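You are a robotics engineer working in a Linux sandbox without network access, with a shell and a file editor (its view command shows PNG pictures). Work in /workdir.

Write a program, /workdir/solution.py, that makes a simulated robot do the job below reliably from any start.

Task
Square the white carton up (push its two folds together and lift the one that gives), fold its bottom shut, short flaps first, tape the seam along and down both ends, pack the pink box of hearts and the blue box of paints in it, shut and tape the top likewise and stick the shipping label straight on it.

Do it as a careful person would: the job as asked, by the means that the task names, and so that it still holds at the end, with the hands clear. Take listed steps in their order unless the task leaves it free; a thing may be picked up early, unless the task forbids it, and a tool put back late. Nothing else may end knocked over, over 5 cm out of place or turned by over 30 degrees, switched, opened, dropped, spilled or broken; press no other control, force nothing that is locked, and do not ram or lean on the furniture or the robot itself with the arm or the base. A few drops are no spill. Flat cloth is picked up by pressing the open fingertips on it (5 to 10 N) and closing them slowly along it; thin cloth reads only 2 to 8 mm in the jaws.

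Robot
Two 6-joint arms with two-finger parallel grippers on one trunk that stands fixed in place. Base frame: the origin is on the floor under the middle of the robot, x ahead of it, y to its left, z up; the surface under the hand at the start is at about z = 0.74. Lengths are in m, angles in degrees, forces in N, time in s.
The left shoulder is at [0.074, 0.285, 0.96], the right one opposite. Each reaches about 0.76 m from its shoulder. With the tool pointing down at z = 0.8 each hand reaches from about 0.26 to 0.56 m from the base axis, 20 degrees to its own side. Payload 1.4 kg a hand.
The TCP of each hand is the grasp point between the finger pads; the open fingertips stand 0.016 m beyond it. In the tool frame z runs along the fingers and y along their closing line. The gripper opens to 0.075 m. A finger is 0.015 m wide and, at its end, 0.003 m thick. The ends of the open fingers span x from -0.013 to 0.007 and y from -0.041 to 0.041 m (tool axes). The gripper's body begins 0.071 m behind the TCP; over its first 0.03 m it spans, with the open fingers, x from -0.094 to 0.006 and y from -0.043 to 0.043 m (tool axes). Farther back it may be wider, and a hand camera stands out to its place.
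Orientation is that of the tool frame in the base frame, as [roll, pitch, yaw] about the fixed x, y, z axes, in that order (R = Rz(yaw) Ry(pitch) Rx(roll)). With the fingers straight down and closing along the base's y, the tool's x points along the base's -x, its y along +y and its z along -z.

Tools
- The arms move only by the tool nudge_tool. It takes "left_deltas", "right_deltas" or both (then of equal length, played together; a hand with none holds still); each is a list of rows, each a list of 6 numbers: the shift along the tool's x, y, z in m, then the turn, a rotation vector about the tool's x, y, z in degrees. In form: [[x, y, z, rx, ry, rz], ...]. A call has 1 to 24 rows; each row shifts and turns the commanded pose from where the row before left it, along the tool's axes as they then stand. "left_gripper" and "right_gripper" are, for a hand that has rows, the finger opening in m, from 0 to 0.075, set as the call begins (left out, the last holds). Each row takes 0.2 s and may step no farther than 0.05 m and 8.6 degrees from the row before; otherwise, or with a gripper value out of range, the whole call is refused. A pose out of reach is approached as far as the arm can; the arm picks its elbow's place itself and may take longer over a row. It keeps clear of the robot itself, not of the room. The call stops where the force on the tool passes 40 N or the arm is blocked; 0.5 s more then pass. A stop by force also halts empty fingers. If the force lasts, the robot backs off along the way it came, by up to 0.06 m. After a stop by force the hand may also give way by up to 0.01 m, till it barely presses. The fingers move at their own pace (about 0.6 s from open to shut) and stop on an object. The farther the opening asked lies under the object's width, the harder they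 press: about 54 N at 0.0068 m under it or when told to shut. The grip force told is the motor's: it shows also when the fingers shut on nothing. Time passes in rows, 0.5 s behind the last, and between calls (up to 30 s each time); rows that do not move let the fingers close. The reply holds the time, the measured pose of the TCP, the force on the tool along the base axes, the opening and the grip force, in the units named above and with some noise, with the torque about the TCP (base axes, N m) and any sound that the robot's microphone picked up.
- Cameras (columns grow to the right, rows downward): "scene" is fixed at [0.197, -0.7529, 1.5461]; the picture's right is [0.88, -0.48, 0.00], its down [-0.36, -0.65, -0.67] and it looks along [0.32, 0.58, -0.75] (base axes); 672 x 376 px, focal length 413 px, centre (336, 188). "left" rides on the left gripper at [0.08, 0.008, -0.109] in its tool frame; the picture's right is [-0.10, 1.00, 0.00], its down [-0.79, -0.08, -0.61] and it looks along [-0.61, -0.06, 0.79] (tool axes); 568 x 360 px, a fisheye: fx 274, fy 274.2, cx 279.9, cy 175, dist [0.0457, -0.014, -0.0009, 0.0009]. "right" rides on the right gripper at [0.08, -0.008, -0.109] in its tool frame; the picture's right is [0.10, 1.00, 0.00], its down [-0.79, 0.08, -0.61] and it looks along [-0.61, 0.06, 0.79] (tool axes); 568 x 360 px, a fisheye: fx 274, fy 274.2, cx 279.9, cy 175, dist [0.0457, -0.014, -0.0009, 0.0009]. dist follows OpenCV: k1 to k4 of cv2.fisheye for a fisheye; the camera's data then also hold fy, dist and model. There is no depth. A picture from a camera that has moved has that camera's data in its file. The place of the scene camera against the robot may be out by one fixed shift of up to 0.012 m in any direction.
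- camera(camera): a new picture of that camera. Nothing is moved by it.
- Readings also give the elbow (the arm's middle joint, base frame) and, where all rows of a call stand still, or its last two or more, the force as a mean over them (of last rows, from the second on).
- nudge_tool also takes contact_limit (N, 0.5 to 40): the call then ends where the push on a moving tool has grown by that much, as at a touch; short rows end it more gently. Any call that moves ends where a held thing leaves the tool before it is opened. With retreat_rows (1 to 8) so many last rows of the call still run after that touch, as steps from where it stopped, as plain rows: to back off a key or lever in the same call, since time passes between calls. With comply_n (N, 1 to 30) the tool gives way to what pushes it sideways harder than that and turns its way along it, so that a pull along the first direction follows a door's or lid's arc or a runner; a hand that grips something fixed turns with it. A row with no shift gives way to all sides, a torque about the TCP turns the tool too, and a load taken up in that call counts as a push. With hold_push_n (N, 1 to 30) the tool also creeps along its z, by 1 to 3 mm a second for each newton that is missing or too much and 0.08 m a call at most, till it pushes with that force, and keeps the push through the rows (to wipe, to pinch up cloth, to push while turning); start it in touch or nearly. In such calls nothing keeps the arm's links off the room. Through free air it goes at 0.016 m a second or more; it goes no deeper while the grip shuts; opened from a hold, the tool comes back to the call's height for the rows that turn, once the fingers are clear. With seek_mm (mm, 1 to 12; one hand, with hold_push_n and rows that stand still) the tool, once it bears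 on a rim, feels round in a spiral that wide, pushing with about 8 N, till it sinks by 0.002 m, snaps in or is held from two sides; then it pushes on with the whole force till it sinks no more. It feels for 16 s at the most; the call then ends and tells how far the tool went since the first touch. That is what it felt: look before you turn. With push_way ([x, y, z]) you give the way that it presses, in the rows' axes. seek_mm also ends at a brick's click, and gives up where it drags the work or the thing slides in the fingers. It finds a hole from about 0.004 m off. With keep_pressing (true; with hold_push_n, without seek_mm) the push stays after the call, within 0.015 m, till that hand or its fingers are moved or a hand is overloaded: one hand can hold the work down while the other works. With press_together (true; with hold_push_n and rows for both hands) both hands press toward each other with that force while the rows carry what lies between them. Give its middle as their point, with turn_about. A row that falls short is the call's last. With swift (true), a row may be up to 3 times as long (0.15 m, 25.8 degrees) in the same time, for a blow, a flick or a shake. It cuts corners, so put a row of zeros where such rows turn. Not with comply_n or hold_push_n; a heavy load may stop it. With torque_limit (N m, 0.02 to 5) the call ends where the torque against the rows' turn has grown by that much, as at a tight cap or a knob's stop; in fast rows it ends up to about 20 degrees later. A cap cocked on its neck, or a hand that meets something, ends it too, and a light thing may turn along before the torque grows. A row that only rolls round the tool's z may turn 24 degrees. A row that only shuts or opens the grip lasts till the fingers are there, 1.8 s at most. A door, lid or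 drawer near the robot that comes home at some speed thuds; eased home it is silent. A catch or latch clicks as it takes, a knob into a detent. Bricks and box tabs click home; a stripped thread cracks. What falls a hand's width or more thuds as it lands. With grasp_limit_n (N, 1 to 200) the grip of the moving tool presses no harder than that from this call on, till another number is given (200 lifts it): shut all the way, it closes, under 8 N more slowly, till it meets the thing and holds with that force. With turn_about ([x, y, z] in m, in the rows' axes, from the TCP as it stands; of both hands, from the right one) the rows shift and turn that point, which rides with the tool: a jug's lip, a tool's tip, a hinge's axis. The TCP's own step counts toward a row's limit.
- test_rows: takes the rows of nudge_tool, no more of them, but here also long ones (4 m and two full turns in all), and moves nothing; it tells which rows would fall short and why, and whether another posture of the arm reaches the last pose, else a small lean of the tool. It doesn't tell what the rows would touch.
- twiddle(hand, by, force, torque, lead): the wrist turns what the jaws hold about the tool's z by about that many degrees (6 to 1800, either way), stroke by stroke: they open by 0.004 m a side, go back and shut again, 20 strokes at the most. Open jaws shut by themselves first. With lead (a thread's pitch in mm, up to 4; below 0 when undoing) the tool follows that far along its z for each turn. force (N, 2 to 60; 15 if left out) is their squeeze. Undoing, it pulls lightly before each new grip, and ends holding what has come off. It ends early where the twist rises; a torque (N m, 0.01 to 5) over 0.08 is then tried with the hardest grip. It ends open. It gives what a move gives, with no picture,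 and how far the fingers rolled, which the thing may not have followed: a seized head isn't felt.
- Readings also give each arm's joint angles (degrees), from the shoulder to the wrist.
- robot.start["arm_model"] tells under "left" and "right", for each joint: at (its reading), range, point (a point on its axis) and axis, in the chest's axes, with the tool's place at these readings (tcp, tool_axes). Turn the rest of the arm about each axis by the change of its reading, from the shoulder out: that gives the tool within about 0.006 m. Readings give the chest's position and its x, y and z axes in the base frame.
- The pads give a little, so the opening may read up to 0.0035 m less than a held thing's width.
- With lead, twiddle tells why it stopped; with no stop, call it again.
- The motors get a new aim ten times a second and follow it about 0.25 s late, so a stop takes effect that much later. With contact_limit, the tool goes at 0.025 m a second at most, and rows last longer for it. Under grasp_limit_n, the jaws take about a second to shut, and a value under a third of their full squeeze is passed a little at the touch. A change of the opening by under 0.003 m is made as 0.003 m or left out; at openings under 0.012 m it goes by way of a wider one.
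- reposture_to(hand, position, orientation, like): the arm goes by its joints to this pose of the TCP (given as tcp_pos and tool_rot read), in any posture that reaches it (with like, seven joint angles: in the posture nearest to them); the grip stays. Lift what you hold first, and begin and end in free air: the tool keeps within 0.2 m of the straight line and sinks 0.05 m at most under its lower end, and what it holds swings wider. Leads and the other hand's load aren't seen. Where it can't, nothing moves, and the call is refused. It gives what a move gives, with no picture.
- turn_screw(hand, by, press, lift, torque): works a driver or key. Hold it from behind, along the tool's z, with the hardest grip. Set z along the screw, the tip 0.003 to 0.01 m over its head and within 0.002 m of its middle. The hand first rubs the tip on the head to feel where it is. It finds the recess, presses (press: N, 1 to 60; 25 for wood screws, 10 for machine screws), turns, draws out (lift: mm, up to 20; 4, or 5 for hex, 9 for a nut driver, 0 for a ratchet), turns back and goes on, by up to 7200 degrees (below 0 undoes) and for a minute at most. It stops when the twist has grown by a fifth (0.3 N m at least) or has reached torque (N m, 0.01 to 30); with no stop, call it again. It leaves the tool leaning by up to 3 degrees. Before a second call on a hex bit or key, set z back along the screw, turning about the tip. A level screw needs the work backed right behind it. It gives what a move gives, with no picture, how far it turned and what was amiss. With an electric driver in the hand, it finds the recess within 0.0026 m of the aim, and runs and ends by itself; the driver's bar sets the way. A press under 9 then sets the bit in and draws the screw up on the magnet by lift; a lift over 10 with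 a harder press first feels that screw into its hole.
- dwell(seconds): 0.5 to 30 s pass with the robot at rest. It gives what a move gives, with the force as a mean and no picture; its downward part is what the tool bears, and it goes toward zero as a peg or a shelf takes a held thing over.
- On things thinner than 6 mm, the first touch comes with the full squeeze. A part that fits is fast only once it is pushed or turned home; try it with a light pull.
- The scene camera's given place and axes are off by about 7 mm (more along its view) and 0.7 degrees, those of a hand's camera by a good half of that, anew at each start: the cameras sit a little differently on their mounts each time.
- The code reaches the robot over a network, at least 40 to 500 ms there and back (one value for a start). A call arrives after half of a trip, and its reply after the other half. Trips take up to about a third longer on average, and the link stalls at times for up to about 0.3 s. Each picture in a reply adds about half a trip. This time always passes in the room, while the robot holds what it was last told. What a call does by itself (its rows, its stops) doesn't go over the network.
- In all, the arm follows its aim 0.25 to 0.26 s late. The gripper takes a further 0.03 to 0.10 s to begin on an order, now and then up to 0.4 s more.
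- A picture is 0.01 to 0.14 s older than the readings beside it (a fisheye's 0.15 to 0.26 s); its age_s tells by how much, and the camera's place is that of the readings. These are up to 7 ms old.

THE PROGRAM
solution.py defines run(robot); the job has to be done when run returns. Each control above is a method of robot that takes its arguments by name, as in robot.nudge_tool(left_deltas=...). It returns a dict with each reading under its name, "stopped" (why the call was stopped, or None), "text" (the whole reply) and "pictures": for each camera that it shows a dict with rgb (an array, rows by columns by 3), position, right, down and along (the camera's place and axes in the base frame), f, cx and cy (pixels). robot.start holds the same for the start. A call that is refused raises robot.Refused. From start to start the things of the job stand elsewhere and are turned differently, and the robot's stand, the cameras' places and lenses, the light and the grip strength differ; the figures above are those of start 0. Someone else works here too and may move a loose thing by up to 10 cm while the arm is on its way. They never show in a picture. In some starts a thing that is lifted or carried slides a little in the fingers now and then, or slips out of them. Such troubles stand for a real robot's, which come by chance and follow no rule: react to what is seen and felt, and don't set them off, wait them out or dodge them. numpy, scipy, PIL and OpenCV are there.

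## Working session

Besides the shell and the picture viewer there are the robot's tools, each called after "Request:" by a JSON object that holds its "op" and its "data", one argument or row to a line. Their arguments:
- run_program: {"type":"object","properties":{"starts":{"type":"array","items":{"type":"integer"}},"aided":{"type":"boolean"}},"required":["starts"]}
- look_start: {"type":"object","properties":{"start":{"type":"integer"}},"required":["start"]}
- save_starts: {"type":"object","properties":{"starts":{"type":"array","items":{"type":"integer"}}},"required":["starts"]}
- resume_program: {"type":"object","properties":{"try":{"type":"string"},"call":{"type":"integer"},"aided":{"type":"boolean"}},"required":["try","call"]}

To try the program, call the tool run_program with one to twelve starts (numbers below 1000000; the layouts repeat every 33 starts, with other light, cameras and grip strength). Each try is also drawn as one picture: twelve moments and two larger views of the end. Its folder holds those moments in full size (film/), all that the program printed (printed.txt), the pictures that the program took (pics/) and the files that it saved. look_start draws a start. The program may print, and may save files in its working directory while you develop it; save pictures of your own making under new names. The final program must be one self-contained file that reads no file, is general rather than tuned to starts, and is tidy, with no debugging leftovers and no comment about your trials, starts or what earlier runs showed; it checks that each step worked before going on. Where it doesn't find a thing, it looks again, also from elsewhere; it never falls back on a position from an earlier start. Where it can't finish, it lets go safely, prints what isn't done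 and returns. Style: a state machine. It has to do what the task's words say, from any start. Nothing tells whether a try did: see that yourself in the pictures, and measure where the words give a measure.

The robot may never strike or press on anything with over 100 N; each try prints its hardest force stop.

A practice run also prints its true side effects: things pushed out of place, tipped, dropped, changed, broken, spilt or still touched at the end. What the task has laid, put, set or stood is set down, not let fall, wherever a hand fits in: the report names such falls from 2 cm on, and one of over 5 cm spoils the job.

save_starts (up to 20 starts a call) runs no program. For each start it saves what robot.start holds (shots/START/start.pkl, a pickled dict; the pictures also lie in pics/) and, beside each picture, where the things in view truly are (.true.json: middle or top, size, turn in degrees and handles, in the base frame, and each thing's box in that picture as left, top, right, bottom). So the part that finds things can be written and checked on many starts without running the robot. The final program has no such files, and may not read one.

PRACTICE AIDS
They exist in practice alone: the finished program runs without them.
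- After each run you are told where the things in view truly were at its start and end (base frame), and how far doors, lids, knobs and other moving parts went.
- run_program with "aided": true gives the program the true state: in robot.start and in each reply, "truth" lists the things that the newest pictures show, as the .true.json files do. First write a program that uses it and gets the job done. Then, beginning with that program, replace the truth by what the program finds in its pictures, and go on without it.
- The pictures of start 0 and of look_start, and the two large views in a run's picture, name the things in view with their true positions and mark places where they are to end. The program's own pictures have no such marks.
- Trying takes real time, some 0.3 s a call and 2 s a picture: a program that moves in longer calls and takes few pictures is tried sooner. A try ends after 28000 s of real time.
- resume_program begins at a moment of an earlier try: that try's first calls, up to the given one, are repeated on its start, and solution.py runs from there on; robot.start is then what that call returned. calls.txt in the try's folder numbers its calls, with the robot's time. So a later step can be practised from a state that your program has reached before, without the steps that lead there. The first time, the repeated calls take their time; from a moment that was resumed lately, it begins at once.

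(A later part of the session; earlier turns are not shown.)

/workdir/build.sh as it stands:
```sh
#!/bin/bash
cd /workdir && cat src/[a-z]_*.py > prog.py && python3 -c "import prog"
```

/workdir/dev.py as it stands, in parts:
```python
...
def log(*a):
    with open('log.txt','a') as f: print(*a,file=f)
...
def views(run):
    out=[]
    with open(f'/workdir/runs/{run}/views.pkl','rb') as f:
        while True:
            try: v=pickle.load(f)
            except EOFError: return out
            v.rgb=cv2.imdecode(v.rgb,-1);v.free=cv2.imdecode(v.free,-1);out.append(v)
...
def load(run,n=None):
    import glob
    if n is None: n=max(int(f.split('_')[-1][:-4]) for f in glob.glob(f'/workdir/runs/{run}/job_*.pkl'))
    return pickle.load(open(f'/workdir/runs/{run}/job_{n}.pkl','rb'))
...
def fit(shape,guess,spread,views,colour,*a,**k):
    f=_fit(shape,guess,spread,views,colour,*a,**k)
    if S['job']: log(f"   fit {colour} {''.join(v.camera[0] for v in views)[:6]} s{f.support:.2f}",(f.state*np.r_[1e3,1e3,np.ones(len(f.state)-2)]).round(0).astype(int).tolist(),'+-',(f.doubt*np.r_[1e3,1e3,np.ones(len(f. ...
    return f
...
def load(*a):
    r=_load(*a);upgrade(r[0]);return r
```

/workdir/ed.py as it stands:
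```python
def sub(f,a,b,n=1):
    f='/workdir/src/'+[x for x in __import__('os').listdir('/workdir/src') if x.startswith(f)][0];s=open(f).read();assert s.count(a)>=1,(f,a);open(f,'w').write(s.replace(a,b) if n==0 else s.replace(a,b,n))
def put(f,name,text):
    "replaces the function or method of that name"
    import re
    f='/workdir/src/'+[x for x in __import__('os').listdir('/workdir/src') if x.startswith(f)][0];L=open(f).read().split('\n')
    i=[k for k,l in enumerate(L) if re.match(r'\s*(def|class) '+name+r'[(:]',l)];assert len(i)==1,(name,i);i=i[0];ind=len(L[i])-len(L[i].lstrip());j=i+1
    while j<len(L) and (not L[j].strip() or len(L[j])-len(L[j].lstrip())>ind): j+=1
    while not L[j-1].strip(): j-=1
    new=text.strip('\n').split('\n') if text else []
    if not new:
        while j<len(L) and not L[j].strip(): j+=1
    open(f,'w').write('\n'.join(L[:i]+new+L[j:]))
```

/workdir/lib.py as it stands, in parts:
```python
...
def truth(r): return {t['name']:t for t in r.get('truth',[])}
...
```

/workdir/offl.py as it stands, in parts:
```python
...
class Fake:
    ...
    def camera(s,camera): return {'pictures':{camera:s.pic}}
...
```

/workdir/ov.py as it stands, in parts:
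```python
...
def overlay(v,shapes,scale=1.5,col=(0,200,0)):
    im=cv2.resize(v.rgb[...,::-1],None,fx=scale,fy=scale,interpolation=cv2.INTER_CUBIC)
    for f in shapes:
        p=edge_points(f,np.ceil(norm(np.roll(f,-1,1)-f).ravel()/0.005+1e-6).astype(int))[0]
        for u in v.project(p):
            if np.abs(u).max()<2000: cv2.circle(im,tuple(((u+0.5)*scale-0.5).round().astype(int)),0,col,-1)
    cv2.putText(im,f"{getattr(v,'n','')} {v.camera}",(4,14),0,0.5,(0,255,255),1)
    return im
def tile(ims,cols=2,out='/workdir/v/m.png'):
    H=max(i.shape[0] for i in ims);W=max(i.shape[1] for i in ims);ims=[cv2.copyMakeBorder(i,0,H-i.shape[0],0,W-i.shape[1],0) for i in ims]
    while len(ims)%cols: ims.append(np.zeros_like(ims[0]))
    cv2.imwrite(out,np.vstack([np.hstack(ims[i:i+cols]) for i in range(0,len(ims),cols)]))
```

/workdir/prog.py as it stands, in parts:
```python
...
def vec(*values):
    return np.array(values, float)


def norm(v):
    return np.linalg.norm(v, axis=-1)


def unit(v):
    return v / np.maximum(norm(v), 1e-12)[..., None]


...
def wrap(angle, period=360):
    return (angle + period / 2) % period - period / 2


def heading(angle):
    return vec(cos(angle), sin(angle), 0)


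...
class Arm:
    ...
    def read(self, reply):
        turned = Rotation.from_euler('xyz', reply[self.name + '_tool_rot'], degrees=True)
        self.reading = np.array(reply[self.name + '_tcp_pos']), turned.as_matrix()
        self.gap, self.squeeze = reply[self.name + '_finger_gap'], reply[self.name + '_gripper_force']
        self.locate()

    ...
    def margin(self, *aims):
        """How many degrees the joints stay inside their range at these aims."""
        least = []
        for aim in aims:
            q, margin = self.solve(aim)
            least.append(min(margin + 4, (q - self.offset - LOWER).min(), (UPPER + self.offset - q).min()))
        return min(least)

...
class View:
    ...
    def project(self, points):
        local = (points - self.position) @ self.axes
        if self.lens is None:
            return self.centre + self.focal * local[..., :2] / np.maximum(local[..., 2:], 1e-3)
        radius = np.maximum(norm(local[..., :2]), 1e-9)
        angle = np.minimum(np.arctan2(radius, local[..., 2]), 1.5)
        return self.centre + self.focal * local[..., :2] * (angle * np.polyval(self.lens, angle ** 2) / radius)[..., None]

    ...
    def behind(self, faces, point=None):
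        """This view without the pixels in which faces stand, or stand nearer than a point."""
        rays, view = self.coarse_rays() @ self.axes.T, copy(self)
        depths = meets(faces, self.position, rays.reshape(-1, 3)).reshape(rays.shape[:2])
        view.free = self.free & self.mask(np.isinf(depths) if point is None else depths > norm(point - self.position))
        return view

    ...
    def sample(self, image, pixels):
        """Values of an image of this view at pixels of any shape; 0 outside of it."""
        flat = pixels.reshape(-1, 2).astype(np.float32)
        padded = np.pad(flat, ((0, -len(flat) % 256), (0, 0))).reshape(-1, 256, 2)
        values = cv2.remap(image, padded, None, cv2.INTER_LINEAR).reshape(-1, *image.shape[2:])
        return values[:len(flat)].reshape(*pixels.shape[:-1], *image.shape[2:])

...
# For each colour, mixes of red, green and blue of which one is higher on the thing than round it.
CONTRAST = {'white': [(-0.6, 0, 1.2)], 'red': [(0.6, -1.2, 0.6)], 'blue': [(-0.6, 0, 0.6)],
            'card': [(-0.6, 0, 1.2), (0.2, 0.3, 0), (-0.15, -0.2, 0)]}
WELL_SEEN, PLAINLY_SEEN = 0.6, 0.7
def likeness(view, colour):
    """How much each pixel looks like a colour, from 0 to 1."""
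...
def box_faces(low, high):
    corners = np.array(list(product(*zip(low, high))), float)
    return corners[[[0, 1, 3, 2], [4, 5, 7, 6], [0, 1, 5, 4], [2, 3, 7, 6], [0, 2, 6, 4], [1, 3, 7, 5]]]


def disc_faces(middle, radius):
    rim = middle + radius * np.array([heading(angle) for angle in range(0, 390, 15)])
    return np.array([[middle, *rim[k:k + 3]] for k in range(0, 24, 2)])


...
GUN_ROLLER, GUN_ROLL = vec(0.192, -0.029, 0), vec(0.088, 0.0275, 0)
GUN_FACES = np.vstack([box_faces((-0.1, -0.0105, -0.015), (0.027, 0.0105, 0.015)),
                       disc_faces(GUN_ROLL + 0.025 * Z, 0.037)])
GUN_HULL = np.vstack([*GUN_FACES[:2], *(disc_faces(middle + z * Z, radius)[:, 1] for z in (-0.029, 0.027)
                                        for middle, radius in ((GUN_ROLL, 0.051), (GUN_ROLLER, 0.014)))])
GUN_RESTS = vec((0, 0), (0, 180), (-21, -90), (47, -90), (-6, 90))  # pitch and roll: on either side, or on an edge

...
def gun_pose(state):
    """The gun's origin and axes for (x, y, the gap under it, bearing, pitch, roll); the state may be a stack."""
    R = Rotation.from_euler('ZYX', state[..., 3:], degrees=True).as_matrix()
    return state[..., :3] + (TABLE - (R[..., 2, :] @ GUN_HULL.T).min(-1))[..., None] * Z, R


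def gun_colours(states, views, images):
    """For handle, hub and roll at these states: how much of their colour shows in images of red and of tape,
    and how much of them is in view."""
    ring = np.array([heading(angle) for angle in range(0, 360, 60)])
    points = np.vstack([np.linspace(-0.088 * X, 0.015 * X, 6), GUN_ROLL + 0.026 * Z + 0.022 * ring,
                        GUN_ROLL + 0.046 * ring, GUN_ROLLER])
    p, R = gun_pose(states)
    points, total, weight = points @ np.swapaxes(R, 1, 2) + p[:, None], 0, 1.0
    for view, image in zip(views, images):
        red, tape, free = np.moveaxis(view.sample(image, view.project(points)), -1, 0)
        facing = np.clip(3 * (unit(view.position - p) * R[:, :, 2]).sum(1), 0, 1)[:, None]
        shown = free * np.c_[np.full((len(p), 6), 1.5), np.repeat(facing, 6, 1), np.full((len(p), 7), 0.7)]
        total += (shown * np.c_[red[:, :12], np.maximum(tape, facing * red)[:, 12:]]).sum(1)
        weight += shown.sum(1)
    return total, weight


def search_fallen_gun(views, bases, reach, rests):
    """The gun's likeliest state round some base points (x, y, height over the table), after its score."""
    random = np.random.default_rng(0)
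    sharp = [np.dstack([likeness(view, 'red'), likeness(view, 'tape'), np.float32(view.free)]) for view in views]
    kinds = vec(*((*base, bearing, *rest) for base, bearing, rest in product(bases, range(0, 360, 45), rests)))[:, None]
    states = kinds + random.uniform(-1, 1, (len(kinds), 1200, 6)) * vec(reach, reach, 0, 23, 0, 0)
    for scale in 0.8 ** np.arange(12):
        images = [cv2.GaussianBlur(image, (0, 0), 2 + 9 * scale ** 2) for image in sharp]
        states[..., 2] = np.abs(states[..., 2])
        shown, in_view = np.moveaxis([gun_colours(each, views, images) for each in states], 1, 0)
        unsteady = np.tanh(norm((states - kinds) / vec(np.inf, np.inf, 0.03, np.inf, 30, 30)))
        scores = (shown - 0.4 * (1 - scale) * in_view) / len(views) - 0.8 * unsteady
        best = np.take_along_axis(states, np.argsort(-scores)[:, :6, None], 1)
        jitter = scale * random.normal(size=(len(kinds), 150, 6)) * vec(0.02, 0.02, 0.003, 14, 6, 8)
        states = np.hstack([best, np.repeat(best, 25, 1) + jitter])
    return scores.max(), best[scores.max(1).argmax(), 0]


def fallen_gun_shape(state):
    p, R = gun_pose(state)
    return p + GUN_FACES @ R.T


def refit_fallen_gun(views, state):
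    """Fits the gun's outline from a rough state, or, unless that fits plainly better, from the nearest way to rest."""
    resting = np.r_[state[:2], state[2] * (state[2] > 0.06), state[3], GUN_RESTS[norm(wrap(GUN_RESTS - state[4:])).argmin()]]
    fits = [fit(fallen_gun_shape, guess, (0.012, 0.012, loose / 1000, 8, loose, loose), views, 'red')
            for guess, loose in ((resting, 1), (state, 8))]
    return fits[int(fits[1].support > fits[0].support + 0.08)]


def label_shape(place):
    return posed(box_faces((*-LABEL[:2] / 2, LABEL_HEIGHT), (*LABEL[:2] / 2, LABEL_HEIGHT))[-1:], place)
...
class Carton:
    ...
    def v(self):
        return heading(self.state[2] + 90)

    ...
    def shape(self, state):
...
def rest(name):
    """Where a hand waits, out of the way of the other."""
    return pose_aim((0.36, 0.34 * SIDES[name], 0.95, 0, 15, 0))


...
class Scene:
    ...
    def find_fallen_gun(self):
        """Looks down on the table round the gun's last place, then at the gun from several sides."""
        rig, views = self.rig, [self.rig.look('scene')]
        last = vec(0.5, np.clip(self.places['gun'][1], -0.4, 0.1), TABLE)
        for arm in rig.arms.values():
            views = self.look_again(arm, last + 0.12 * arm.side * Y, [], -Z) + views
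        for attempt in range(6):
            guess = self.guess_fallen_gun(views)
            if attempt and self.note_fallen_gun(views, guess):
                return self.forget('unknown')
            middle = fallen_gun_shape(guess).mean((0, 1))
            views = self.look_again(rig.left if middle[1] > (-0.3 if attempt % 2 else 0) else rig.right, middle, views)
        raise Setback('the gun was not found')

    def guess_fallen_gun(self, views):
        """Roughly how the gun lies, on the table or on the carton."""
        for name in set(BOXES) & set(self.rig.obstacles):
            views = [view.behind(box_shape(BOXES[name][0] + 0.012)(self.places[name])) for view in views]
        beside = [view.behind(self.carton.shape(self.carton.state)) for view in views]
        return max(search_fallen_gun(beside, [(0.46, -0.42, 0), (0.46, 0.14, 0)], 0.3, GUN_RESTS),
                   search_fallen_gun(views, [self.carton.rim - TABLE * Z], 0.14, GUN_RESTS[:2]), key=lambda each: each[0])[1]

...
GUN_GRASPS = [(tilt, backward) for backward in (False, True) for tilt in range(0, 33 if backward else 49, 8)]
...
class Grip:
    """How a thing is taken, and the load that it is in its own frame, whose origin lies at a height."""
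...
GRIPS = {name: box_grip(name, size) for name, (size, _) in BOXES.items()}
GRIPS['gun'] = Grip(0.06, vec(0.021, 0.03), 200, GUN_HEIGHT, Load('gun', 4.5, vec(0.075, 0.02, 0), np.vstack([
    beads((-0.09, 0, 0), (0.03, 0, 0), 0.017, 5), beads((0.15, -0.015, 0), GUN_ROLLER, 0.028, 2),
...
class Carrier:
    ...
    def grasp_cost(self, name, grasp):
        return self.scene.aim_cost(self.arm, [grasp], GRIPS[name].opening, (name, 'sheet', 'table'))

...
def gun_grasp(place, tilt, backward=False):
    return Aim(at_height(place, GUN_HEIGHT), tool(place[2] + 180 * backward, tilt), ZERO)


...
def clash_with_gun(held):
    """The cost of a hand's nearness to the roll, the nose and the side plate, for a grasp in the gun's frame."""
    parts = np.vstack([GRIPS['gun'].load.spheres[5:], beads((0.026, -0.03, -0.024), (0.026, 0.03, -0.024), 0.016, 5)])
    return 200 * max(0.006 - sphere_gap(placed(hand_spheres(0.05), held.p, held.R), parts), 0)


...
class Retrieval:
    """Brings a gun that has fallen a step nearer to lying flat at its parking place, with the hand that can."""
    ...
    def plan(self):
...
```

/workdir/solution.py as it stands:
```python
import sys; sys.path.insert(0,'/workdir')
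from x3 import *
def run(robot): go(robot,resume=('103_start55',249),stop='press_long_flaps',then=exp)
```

View /workdir/v/a.png

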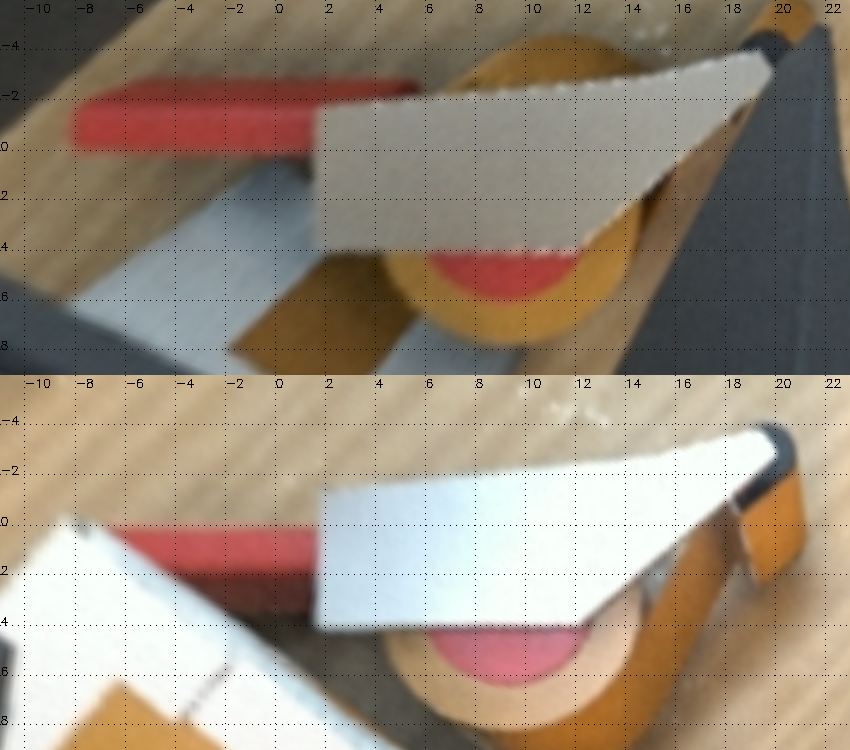

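```bash
cd /workdir && python3 - <<'E'
from ed import *
sub('d',"""CONTRAST = {'white': [(-0.6, 0, 1.2)], 'red': [(0.6, -1.2, 0.6)], 'blue': [(-0.6, 0, 0.6)],
            'card': [(-0.6, 0, 1.2), (0.2, 0.3, 0), (-0.15, -0.2, 0)]}""","""CONTRAST = {'white': [(-0.6, 0, 1.2)], 'red': [(0.6, -1.2, 0.6)], 'blue': [(-0.6, 0, 0.6)],
            'red and grey': [(0.6, -1.2, 0.6), (-0.6, 0, 1.2)], 'card': [(-0.6, 0, 1.2), (0.2, 0.3, 0), (-0.15, -0.2, 0)]}""")
sub('e',"""GUN_FACES = np.vstack([box_faces((-0.1, -0.0105, -0.015), (0.027, 0.0105, 0.015)),
                       disc_faces(GUN_ROLL + 0.025 * Z, 0.037)])
GUN_HULL = np.vstack([*GUN_FACES[:2], *(disc""","""GUN_HANDLE = box_faces((-0.1, -0.0105, -0.015), (0.027, 0.0105, 0.015))
GUN_PLATE = np.insert([[(0.012, -0.015), (0.116, -0.025), (0.116, 0.041), (0.012, 0.041)],
                       [(0.116, -0.025), (0.187, -0.038), (0.196, -0.029), (0.116, 0.041)]], 2, -0.029, 2)
GUN_FACES = np.vstack([GUN_HANDLE, disc_faces(GUN_ROLL + 0.025 * Z, 0.037)])
GUN_UNDERSIDE = np.vstack([GUN_HANDLE, disc_faces(GUN_ROLL - 0.025 * Z, 0.037), GUN_PLATE])
GUN_HULL = np.vstack([*GUN_HANDLE[:2], *(disc""")
put('e','gun_colours','''
def gun_colours(states, views, images):
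    """For handle, hub, side plate and roll at these states: how much of their colour shows in images of red,
    tape and grey, and how much of them is in view."""
    ring = np.array([heading(angle) for angle in range(0, 360, 60)])
    points = np.vstack([np.linspace(-0.088 * X, 0.012 * X, 6), GUN_ROLL + 0.026 * Z + 0.022 * ring,
                        np.linspace(vec(0.025, 0.02, -0.029), vec(0.16, -0.016, -0.029), 6), GUN_ROLL + 0.046 * ring, GUN_ROLLER])
    p, R = gun_pose(states)
    points, total, weight = points @ np.swapaxes(R, 1, 2) + p[:, None], 0, 1.0
    for view, image in zip(views, images):
        red, tape, grey, free = np.moveaxis(view.sample(image, view.project(points)), -1, 0)
        above, below = (np.clip(3 * side * (unit(view.position - p) * R[:, :, 2]).sum(1), 0, 1)[:, None] for side in (1, -1))
        shown = free * np.repeat(np.c_[np.full(len(p), 1.5), above, below, np.full(len(p), 0.7)], (6, 6, 6, 7), 1)
        roll = np.maximum(tape, above * red + below * grey)
        total += (shown * np.c_[red[:, :12], grey[:, 12:18], roll[:, 18:]]).sum(1)
        weight += shown.sum(1)
    return total, weight
''')
sub('e',"""    sharp = [np.dstack([likeness(view, 'red'), likeness(view, 'tape'), np.float32(view.free)]) for view in views]
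""","""    sharp = [np.dstack([*(likeness(view, colour) for colour in ('red', 'tape', 'white')), np.float32(view.free)])
             for view in views]
""")
put('e','fallen_gun_shape','''
def fallen_gun_shape(faces, state):
    p, R = gun_pose(state)
    return p + faces @ R.T
''')
put('e','refit_fallen_gun','''
def refit_fallen_gun(views, state):
    """Fits the gun's outline from a rough state, or, unless that fits plainly better, from the nearest way to rest."""
    resting = np.r_[state[:2], state[2] * (state[2] > 0.06), state[3], GUN_RESTS[norm(wrap(GUN_RESTS - state[4:])).argmin()]]
    faces, colour = (GUN_UNDERSIDE, 'red and grey') if gun_pose(state)[1][2, 2] < -0.6 else (GUN_FACES, 'red')
    fits = [fit(partial(fallen_gun_shape, faces), guess, (0.012, 0.012, loose / 1000, 8, loose, loose), views, colour)
            for guess, loose in ((resting, 1), (state, 8))]
    return fits[int(fits[1].support > fits[0].support + 0.08)]
''')
sub('g',"middle = fallen_gun_shape(guess).mean((0, 1))","middle = fallen_gun_shape(GUN_FACES, guess).mean((0, 1))")
E
./build.sh; cat > t50.py <<'E'
from dev import *
import time,sys,re,glob
def cases(run):
    L=open(f'runs/{run}/log.txt').read().split('\n');out=[];n0=None
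    for l in L:
        m=re.match(r'== #(\d+) \S+ (\S+)',l)
        if m:
            if n0 is not None and red: out.append((n0,int(m[1]),list(pics)))
            n0=int(m[1]) if m[2]=='recover' else None;red=False;pics=[]
        elif 'pic' in l and 'find_fallen_gun' in l: pics.append(int(l.split()[0][1:]));red=True
    return out
def test(run,a,b,pics,most=5):
    V=[v for v in views(run) if v.n in pics];V=[V[2],V[1],V[0]]+V[3:most]
    t=[v.truth['red tape gun'] for v in V if 'red tape gun' in v.truth][-1];g=vec(*t['centre'])
    sc=load(run,b)[0].scene;c=sc.carton
    def err(s):
        p,R=gun_pose(s);return s[3:].round().astype(int),'c',((p+R@vec(0.057,0.016,0)-g)*1e3).round().astype(int),'h',((p-0.037*R[:,0]-t['handles'][0])*1e3).round().astype(int)
    for i in range(4,len(V)+1):
        t0=time.time();W=V[:i];s=sc.guess_fallen_gun(W)
        f=refit_fallen_gun([v.behind(c.shape(c.state),gun_pose(s)[0]) for v in W],s)
        print(run[4:],a,''.join(v.camera[0] for v in W),s[3:].round().astype(int),'true',t['yaw'],t['tilt'],g,'refit %.2f'%f.support,*err(f.state),(f.doubt[:2]*1e3).round(1),flush=True)
        if f.support>0.6: break
if __name__=='__main__':
    for run in sys.argv[1:]:
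        seen=set()
        for a,b,p in cases(run):
            V=[v for v in views(run) if v.n in p];t=[v.truth['red tape gun'] for v in V if 'red tape gun' in v.truth]
            if not t or len(V)<4: continue
            k=tuple(np.round(t[-1]['centre'],2))
            if k not in seen: seen.add(k);test(run,a,b,p)
E
grep "pic" runs/103_start62/log.txt | tail -5; (python3 t50.py 103_start62 103_start61 103_start58 103_start59 103_start52 103_start56 > a1.txt 2>&1 & python3 t50.py 103_start50 103_start60 103_start63 103_start64 103_start65 > a2.txt 2>&1; wait); cat a1.txt a2.txt
```

```text
#667 pic left find_fallen_gun/look_again:1568
#669 pic right find_fallen_gun/look_again:1568
#671 pic left find_fallen_gun/look_again:1568
#673 pic right find_fallen_gun/look_again:1568
#675 pic left find_fallen_gun/look_again:1568
start62 518 rlsr [221  -8 183] true -139.0 176 [ 0.47  -0.249  0.767] refit 0.93 [222  -3 179] c [-6 -2  0] h [-8  0  1] [0.5 0.5]
start61 502 rlsr [104   0   0] true 98.0 0 [ 0.581 -0.482  0.769] refit 0.88 [98  0  0] c [1 6 0] h [0 5 0] [0.5 0.4]
start61 537 rlsr [65  1  0] true 63.0 0 [ 0.366 -0.507  0.769] refit 0.91 [63 -1  0] c [4 5 0] h [ 3  5 -1] [0.4 0.5]
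start61 615 rlsr [169 -11 186] true 171.0 176 [ 0.513 -0.331  0.767] refit 0.93 [171  -3 179] c [-7  0 -1] h [-7  1  0] [0.6 0.3]
start58 354 rlsr [100   1  -2] true 98.0 0 [ 0.391 -0.501  0.769] refit 0.88 [98  0  0] c [5 6 0] h [4 5 0] [0.3 0.5]
start58 538 rlsr [151 -12 184] true 149.0 176 [ 0.582 -0.477  0.767] refit 0.97 [149  -3 179] c [-1  4 -1] h [1 5 0] [0.5 0.3]
start59 494 rlsr [ 86 -21 -91] true 85.0 90 [ 0.459 -0.589  0.789] refit 0.77 [ 85 -22 -89] c [5 8 3] h [5 8 0] [0.8 0.7]
start52 569 rlsr [61  0  0] true 62.0 0 [ 0.357 -0.484  0.769] refit 0.94 [61  0  0] c [-4  3  0] h [-7  2  0] [0.6 0.5]
start56 316 rlsr [63  1  0] true 62.0 0 [ 0.486 -0.495  0.769] refit 0.94 [62  0  1] c [ 8  2 -1] h [ 6  2 -1] [0.3 0.4]
start50 284 rlsr [167   0   0] true 165.0 0 [ 0.627 -0.249  0.769] refit 0.89 [165   0   0] c [-11   1  -1] h [-11   0  -1] [0.5 0.3]
start50 329 rlsr [155   1  -1] true 154.0 0 [ 0.462 -0.286  0.769] refit 0.91 [155   0   1] c [-9  2 -1] h [-10   2  -2] [0.4 0.3]
start60 318 rlsr [160   0   0] true 161.0 0 [ 0.389 -0.354  0.769] refit 0.93 [161   0   0] c [-11  -1   0] h [-11  -4  -1] [0.4 0.3]
start60 662 rlsr [81  0  0] true 81.0 0 [ 0.376 -0.446  0.769] refit 0.90 [80  0  0] c [-5  1  0] h [-7  0  0] [0.3 0.4]
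start63 276 rlsr [90  1 -1] true 91.0 0 [ 0.429 -0.506  0.769] refit 0.89 [91  0  1] c [2 6 0] h [0 5 0] [0.3 0.5]
start63 342 rlsr [61  0  0] true 61.0 0 [ 0.359 -0.555  0.769] refit 0.90 [61 -1  0] c [ 3  2 -1] h [ 2  2 -2] [0.4 0.5]
start63 381 rlsr [145 -19 -89] true 146.0 90 [ 0.597 -0.424  0.789] refit 0.61 [146 -22 -90] c [-4  2  3] h [-3  2  0] [0.5 0.4]
start63 407 rlsr [149 -25 -97] true 148.0 90 [ 0.5   -0.399  0.789] refit 0.63 [148 -22 -89] c [-2  2  4] h [-3  2  2] [0.5 0.4]
start63 432 rlsr [148 -23 -91] true 148.0 90 [ 0.417 -0.377  0.789] refit 0.85 [148 -22 -89] c [-3  2  3] h [-3  2  0] [0.4 0.4]
start63 463 rlsr [149   0   0] true 149.0 0 [ 0.397 -0.531  0.769] refit 0.92 [149   0   1] c [-5  2  1] h [-5  1  1] [0.4 0.3]
start64 253 rlsr [77  0  0] true 74.0 0 [ 0.382 -0.5    0.769] refit 0.91 [75  0  0] c [9 4 0] h [8 4 1] [0.5 0.5]
start65 298 rlsl [241   5  -2] true -115.0 10 [0.48  0.137 0.779] refit 0.95 [245   4  -3] c [-5 -4 -1] h [-4 -3 -7] [0.3 0.4]
start65 337 rlsl [46 -1  1] true 45.0 0 [0.397 0.12  0.769] refit 0.89 [45  0  0] c [2 7 0] h [1 7 0] [0.4 0.4]
```

```bash
cd /workdir && python3 - <<'E'
from ed import *
sub('e',"""    faces, colour = (GUN_UNDERSIDE, 'red and grey') if gun_pose(state)[1][2, 2] < -0.6 else (GUN_FACES, 'red')
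""","""    p, R = gun_pose(state)
    above = vec(*(unit(view.position - p) @ R[:, 2] for view in views))
    faces, colour = (GUN_FACES, 'red') if above.sum() > 0 else (GUN_UNDERSIDE, 'red and grey')
    views = [view for view, same_side in zip(views, above * np.sign(above.sum())) if same_side > -0.1]
""")
sub('e',"vec((0, 0), (0, 180),","vec((0, 0), (-3, 180),")
E
./build.sh; (python3 t50.py 103_start63 > a1.txt 2>&1 & python3 t50.py 103_start59 103_start62 > a2.txt 2>&1; wait); cat a1.txt a2.txt;  W=220 ./lg 511 548 103_start59 | grep -v "fit card" | sed 's/BW=.*//' | grep -v look_again
```

```text
start63 276 rlsr [90  1 -1] true 91.0 0 [ 0.429 -0.506  0.769] refit 0.89 [91  0  1] c [2 6 0] h [0 5 0] [0.3 0.5]
start63 342 rlsr [61  0  0] true 61.0 0 [ 0.359 -0.555  0.769] refit 0.90 [61 -1  0] c [ 3  2 -1] h [ 2  2 -2] [0.4 0.5]
start63 381 rlsr [145 -19 -89] true 146.0 90 [ 0.597 -0.424  0.789] refit 0.88 [146 -22 -90] c [-4  2  4] h [-4  2  1] [0.6 0.5]
start63 407 rlsr [149 -25 -97] true 148.0 90 [ 0.5   -0.399  0.789] refit 0.66 [148 -21 -89] c [-3  2  3] h [-3  2  1] [0.5 0.4]
start63 432 rlsr [148 -23 -91] true 148.0 90 [ 0.417 -0.377  0.789] refit 0.90 [148 -22 -89] c [-4  1  4] h [-4  1  1] [0.4 0.4]
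start63 463 rlsr [149   0   0] true 149.0 0 [ 0.397 -0.531  0.769] refit 0.92 [149   0   1] c [-5  2  1] h [-5  1  1] [0.4 0.3]
start59 494 rlsr [ 86 -21 -91] true 85.0 90 [ 0.459 -0.589  0.789] refit 0.77 [ 85 -22 -89] c [5 8 3] h [5 8 0] [0.8 0.7]
start62 518 rlsr [221  -9 184] true -139.0 176 [ 0.47  -0.249  0.767] refit 0.93 [222  -3 179] c [-6 -2  0] h [-8 -1  1] [0.5 0.5]
   fit red rlsr s0.77 [459,-639,0,85,-21,-89] +- [0.8,0.7,0.0,0.5]
   fit red rlsr s0.76 [459,-639,0,85,-21,-88] +- [0.8,0.6,0.0,0.6]
== #511 1066s fetch_gun
#513 carry_out:2018 l e[-2 -1 0] 0d F[1 0 -1] R3 g75 Rt=88 |524 -69 792 y-87 t90
#514 hover:1735 r e[-4 3 -1] 1d F[0 0 -1] R5 g60  |524 -69 792 y-87 t90
   fit red sr s0.80 [459,-641,0,85,-21,-90] +- [0.9,1.2,0.0,0.9]
   fit red sr s0.88 [458,-640,0,85,-21,-90] +- [1.5,1.8,0.0,1.0]
#517 go:1714 r e[-1 1 2] 0d F[0 0 0] R7 g60  |524 -69 792 y-87 t90
#518 go:1714 r e[-3 -2 -2] 0d F[1 0 -1] R5 g60  |524 -69 792 y-87 t90
#519 go:1714 r e[-2 1 -1] 0d F[1 0 -1] R3 g60  |524 -69 792 y-87 t90
#520 seize:1742 r e[-2 1 0] 0d F[1 0 -1] R2 g38  |524 -69 792 y-87 t90
!! SETBACK Setback the gun is not in the jaws [('fetch_gun',2805),('carry_out',2027),('seize',1745)]
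== #520 1089s recover
#521 draw_back:591 l e[0 0 0] 0d F[0 0 0] R1 g75 r e[-5 2 -5] 1d F[0 0 0] R4 g62  |524 -69 792 y-87 t90
#522 step_clear:608 r e[-6 3 -5] 1d F[0 0 0] R3 g62  |524 -69 792 y-87 t90
#524 1100s recover:2912 l e[-3 2 -4] 1d F[0 0 2] R3 g75 r e[-6 -1 0] 1d F[1 0 -1] R4 g62 
   fit red rlsr s0.95 [456,-640,0,85,-21,-90] +- [0.5,0.6,0.0,0.5]
   fit red rlsr s0.95 [456,-640,0,85,-21,-90] +- [0.6,0.6,0.0,0.5]
== #538 1133s fetch_gun
#540 carry_out:2018 l e[-3 0 -2] 0d F[0 0 0] R3 g75  |524 -69 792 y-87 t90
#541 hover:1735 r e[-4 0 -3] 1d F[1 0 0] R5 g60  |524 -69 792 y-87 t90
   fit red sr s0.87 [459,-639,0,84,-21,-90] +- [1.0,1.2,0.0,0.9]
   fit red sr s0.87 [459,-638,0,84,-21,-89] +- [1.8,1.9,0.0,1.2]
#544 go:1714 r e[-3 1 -2] 0d F[0 0 0] R5 g60  |524 -69 792 y-87 t90
#545 go:1714 r e[-1 2 -2] 0d F[0 0 0] R5 g60  |524 -69 792 y-87 t90
#546 go:1714 r e[0 -2 4] 1d F[0 0 -1] R6 g60  |524 -69 792 y-87 t90
#547 seize:1742 r e[1 -2 3] 1d F[0 0 -1] R2 g39  |524 -69 792 y-87 t90
!! SETBACK Setback the gun is not in the jaws [('fetch_gun',2805),('carry_out',2027),('seize',1745)]
== #547 1156s recover
#548 draw_back:591 l e[0 0 0] 0d F[0 0 0] R1 g75 r e[-2 2 -3] 0d F[0 0 0] R4 g63  |524 -69 792 y-87 t90
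```

```bash
cd /workdir && cat > t49.py <<'E'
from ov import *
for run,n in (('103_start59',511),('103_start59',538),('103_start63',446)):
    job=load(run,n)[0];r=Retrieval(job.scene);gun,held,grasp,release,spot=r.plan()
    print(r.state,held.p,held.R.round(2).tolist(),(r.R.T@grasp.R).round(2).tolist(),clash_with_gun(held),spot)
ims=[overlay(v,[fallen_gun_shape(GUN_FACES,vec(0.459,-0.639,0,85,-21,-90))],1.4) for v in views('103_start59') if v.n in (516,510,537,543)]
tile(ims,2,'v/a.png')
E
python3 t49.py; grep -h "seize:" runs/10[0-3]*/log.txt runs/09*/log.txt | grep carry_out | grep -o " g[0-9]* " | tr -d '\n'
```

```text
[  0.459  -0.639  -0.001  85.396 -21.49  -88.99 ] [-0.032 -0.    -0.   ] [[0.91, -0.0, -0.41], [0.41, -0.0, 0.91], [-0.0, -1.0, -0.0]] [[0.91, -0.0, -0.41], [0.38, -0.34, 0.86], [-0.14, -0.94, -0.31]] 0 [  0.48  -0.56 145.  ]
[  0.456  -0.64   -0.     84.686 -20.989 -89.981] [-0.032 -0.    -0.   ] [[0.91, -0.0, -0.41], [0.41, -0.0, 0.91], [-0.0, -1.0, -0.0]] [[0.91, -0.0, -0.41], [0.38, -0.34, 0.86], [-0.14, -0.94, -0.31]] 0 [  0.48  -0.56 145.  ]
[  0.464  -0.407  -0.001 147.84  -21.516 -89.395] [-0.032 -0.    -0.   ] [[0.91, -0.0, -0.41], [0.41, -0.0, 0.91], [-0.0, -1.0, -0.0]] [[0.91, -0.0, -0.41], [0.41, -0.0, 0.91], [-0.0, -1.0, -0.0]] 0 [  0.44  -0.56 145.  ]
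 g40  g38  g39  g39  g39  g39  g39  g22  g34  g22  g49 
```

View /workdir/v/a.png

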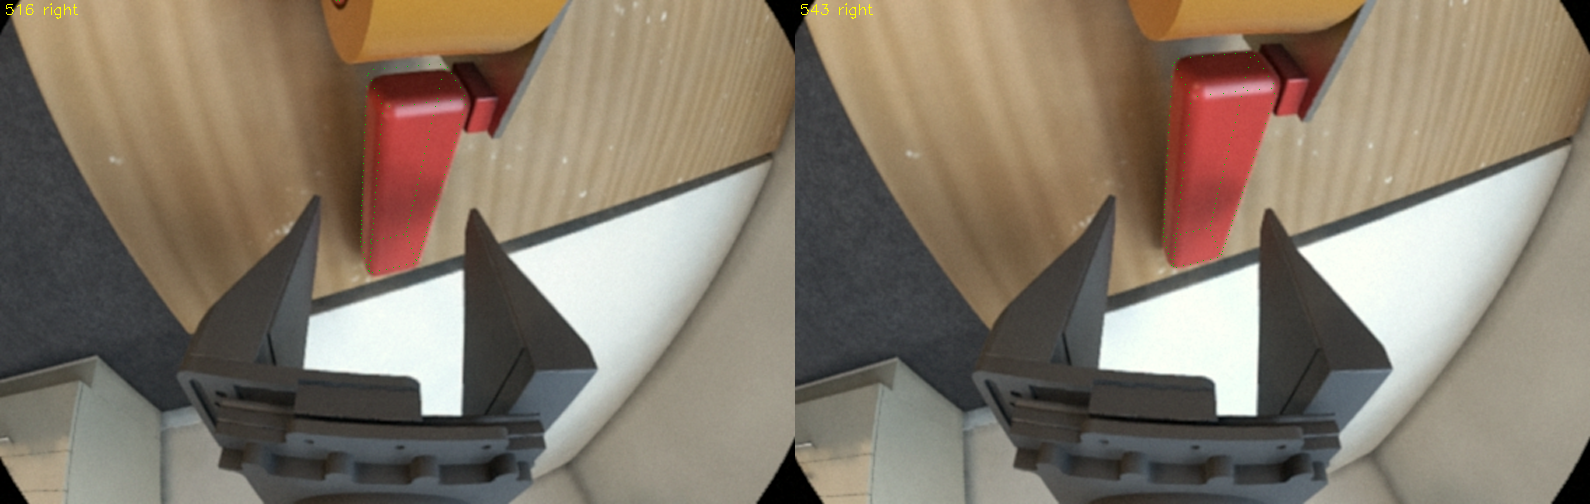

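```bash
cd /workdir && python3 - <<'E'
from ed import *
sub('h',"Grip(0.06, vec(0.021, 0.03), 200","Grip(0.06, vec(0.022, 0.035), 200")
E
./build.sh; cat > t49.py <<'E'
from dev import *
for run,n in (('103_start50',750),('103_start56',640)):
    job=load(run,n)[0];g=job.gun;sc=job.scene;print(sc.places['gun'],g.homes['gun'],sc.front,sc.rig.obstacles['leaflet'])
    for nm,pl in(('now',sc.places['gun']),('home',g.homes['gun'])):
        print(nm,[(t,int(b),round(float(g.grasp_cost('gun',gun_grasp(pl,t,b))),1),round(g.arm.margin(gun_grasp(pl,t,b)))) for t,b in GUN_GRASPS])
    print([ (k,load(run,k)[0].scene.places['gun']) for k in ((241,262,372,637) if '50' in run else (231,251,332,508))])
E
python3 t49.py; grep -n "def cheapest" -A8 src/a_geometry.py
```

```text
[ 0.39  -0.604 61.442] [ 0.587 -0.525 31.66 ] 0.3400000000000002 Block(middle=array([ 0.828, -0.08 ,  0.74 ]), size=array([0.138, 0.395, 0.54 ]), bearing=np.float64(0.5726467332389967))
now [(0, 0, 0.0, 22), (8, 0, 0.0, 19), (16, 0, 0.0, 16), (24, 0, 0.0, 12), (32, 0, 0.4, 8), (40, 0, inf, 2), (48, 0, inf, -4), (0, 1, 0.0, 33), (8, 1, 0.0, 37), (16, 1, 0.0, 39), (24, 1, 0.0, 37), (32, 1, 0.0, 34)]
home [(0, 0, inf, -33), (8, 0, inf, -23), (16, 0, inf, -13), (24, 0, inf, -3), (32, 0, inf, 6), (40, 0, 0.1, 14), (48, 0, 0.0, 22), (0, 1, inf, -8), (8, 1, inf, -17), (16, 1, inf, -27), (24, 1, inf, -38), (32, 1, inf, -49)]
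[(241, array([ 0.592, -0.522, 31.346])), (262, array([ 0.42 , -0.512, 57.726])), (372, array([ 0.396, -0.604, 62.989])), (637, array([ 0.39 , -0.605, 62.033]))]
[ 0.484 -0.554 61.944] [ 0.482 -0.686 14.147] 0.29600000000000015 Block(middle=array([ 0.83, -0.31,  0.74]), size=array([0.148, 0.443, 0.54 ]), bearing=np.float64(-5.438856522644009))
now [(0, 0, 0.0, 20), (8, 0, 0.0, 20), (16, 0, 0.1, 20), (24, 0, 0.4, 18), (32, 0, 0.8, 15), (40, 0, inf, 9), (48, 0, inf, 0), (0, 1, 0.0, 19), (8, 1, 0.0, 20), (16, 1, 0.0, 21), (24, 1, 0.0, 20), (32, 1, 0.2, 19)]
home [(0, 0, inf, -31), (8, 0, inf, -21), (16, 0, inf, -11), (24, 0, inf, -2), (32, 0, inf, 7), (40, 0, 0.1, 15), (48, 0, 0.0, 22), (0, 1, inf, -6), (8, 1, inf, -15), (16, 1, inf, -25), (24, 1, inf, -35), (32, 1, inf, -46)]
[(231, array([ 0.479, -0.686, 14.301])), (251, array([ 0.437, -0.542, 64.264])), (332, array([ 0.481, -0.551, 62.221])), (508, array([ 0.483, -0.553, 61.571]))]
116:def cheapest(plans, failure):
117-    """The plan with the least cost, which is its first item, without that cost."""
118-    best = min(plans, key=lambda plan: plan[0], default=[np.inf])
119-    if not np.isfinite(best[0]):
120-        raise OutOfReach(failure)
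121-    return best[1:]
122-
123-
124-def refine(cost, start, low, high, random):
```

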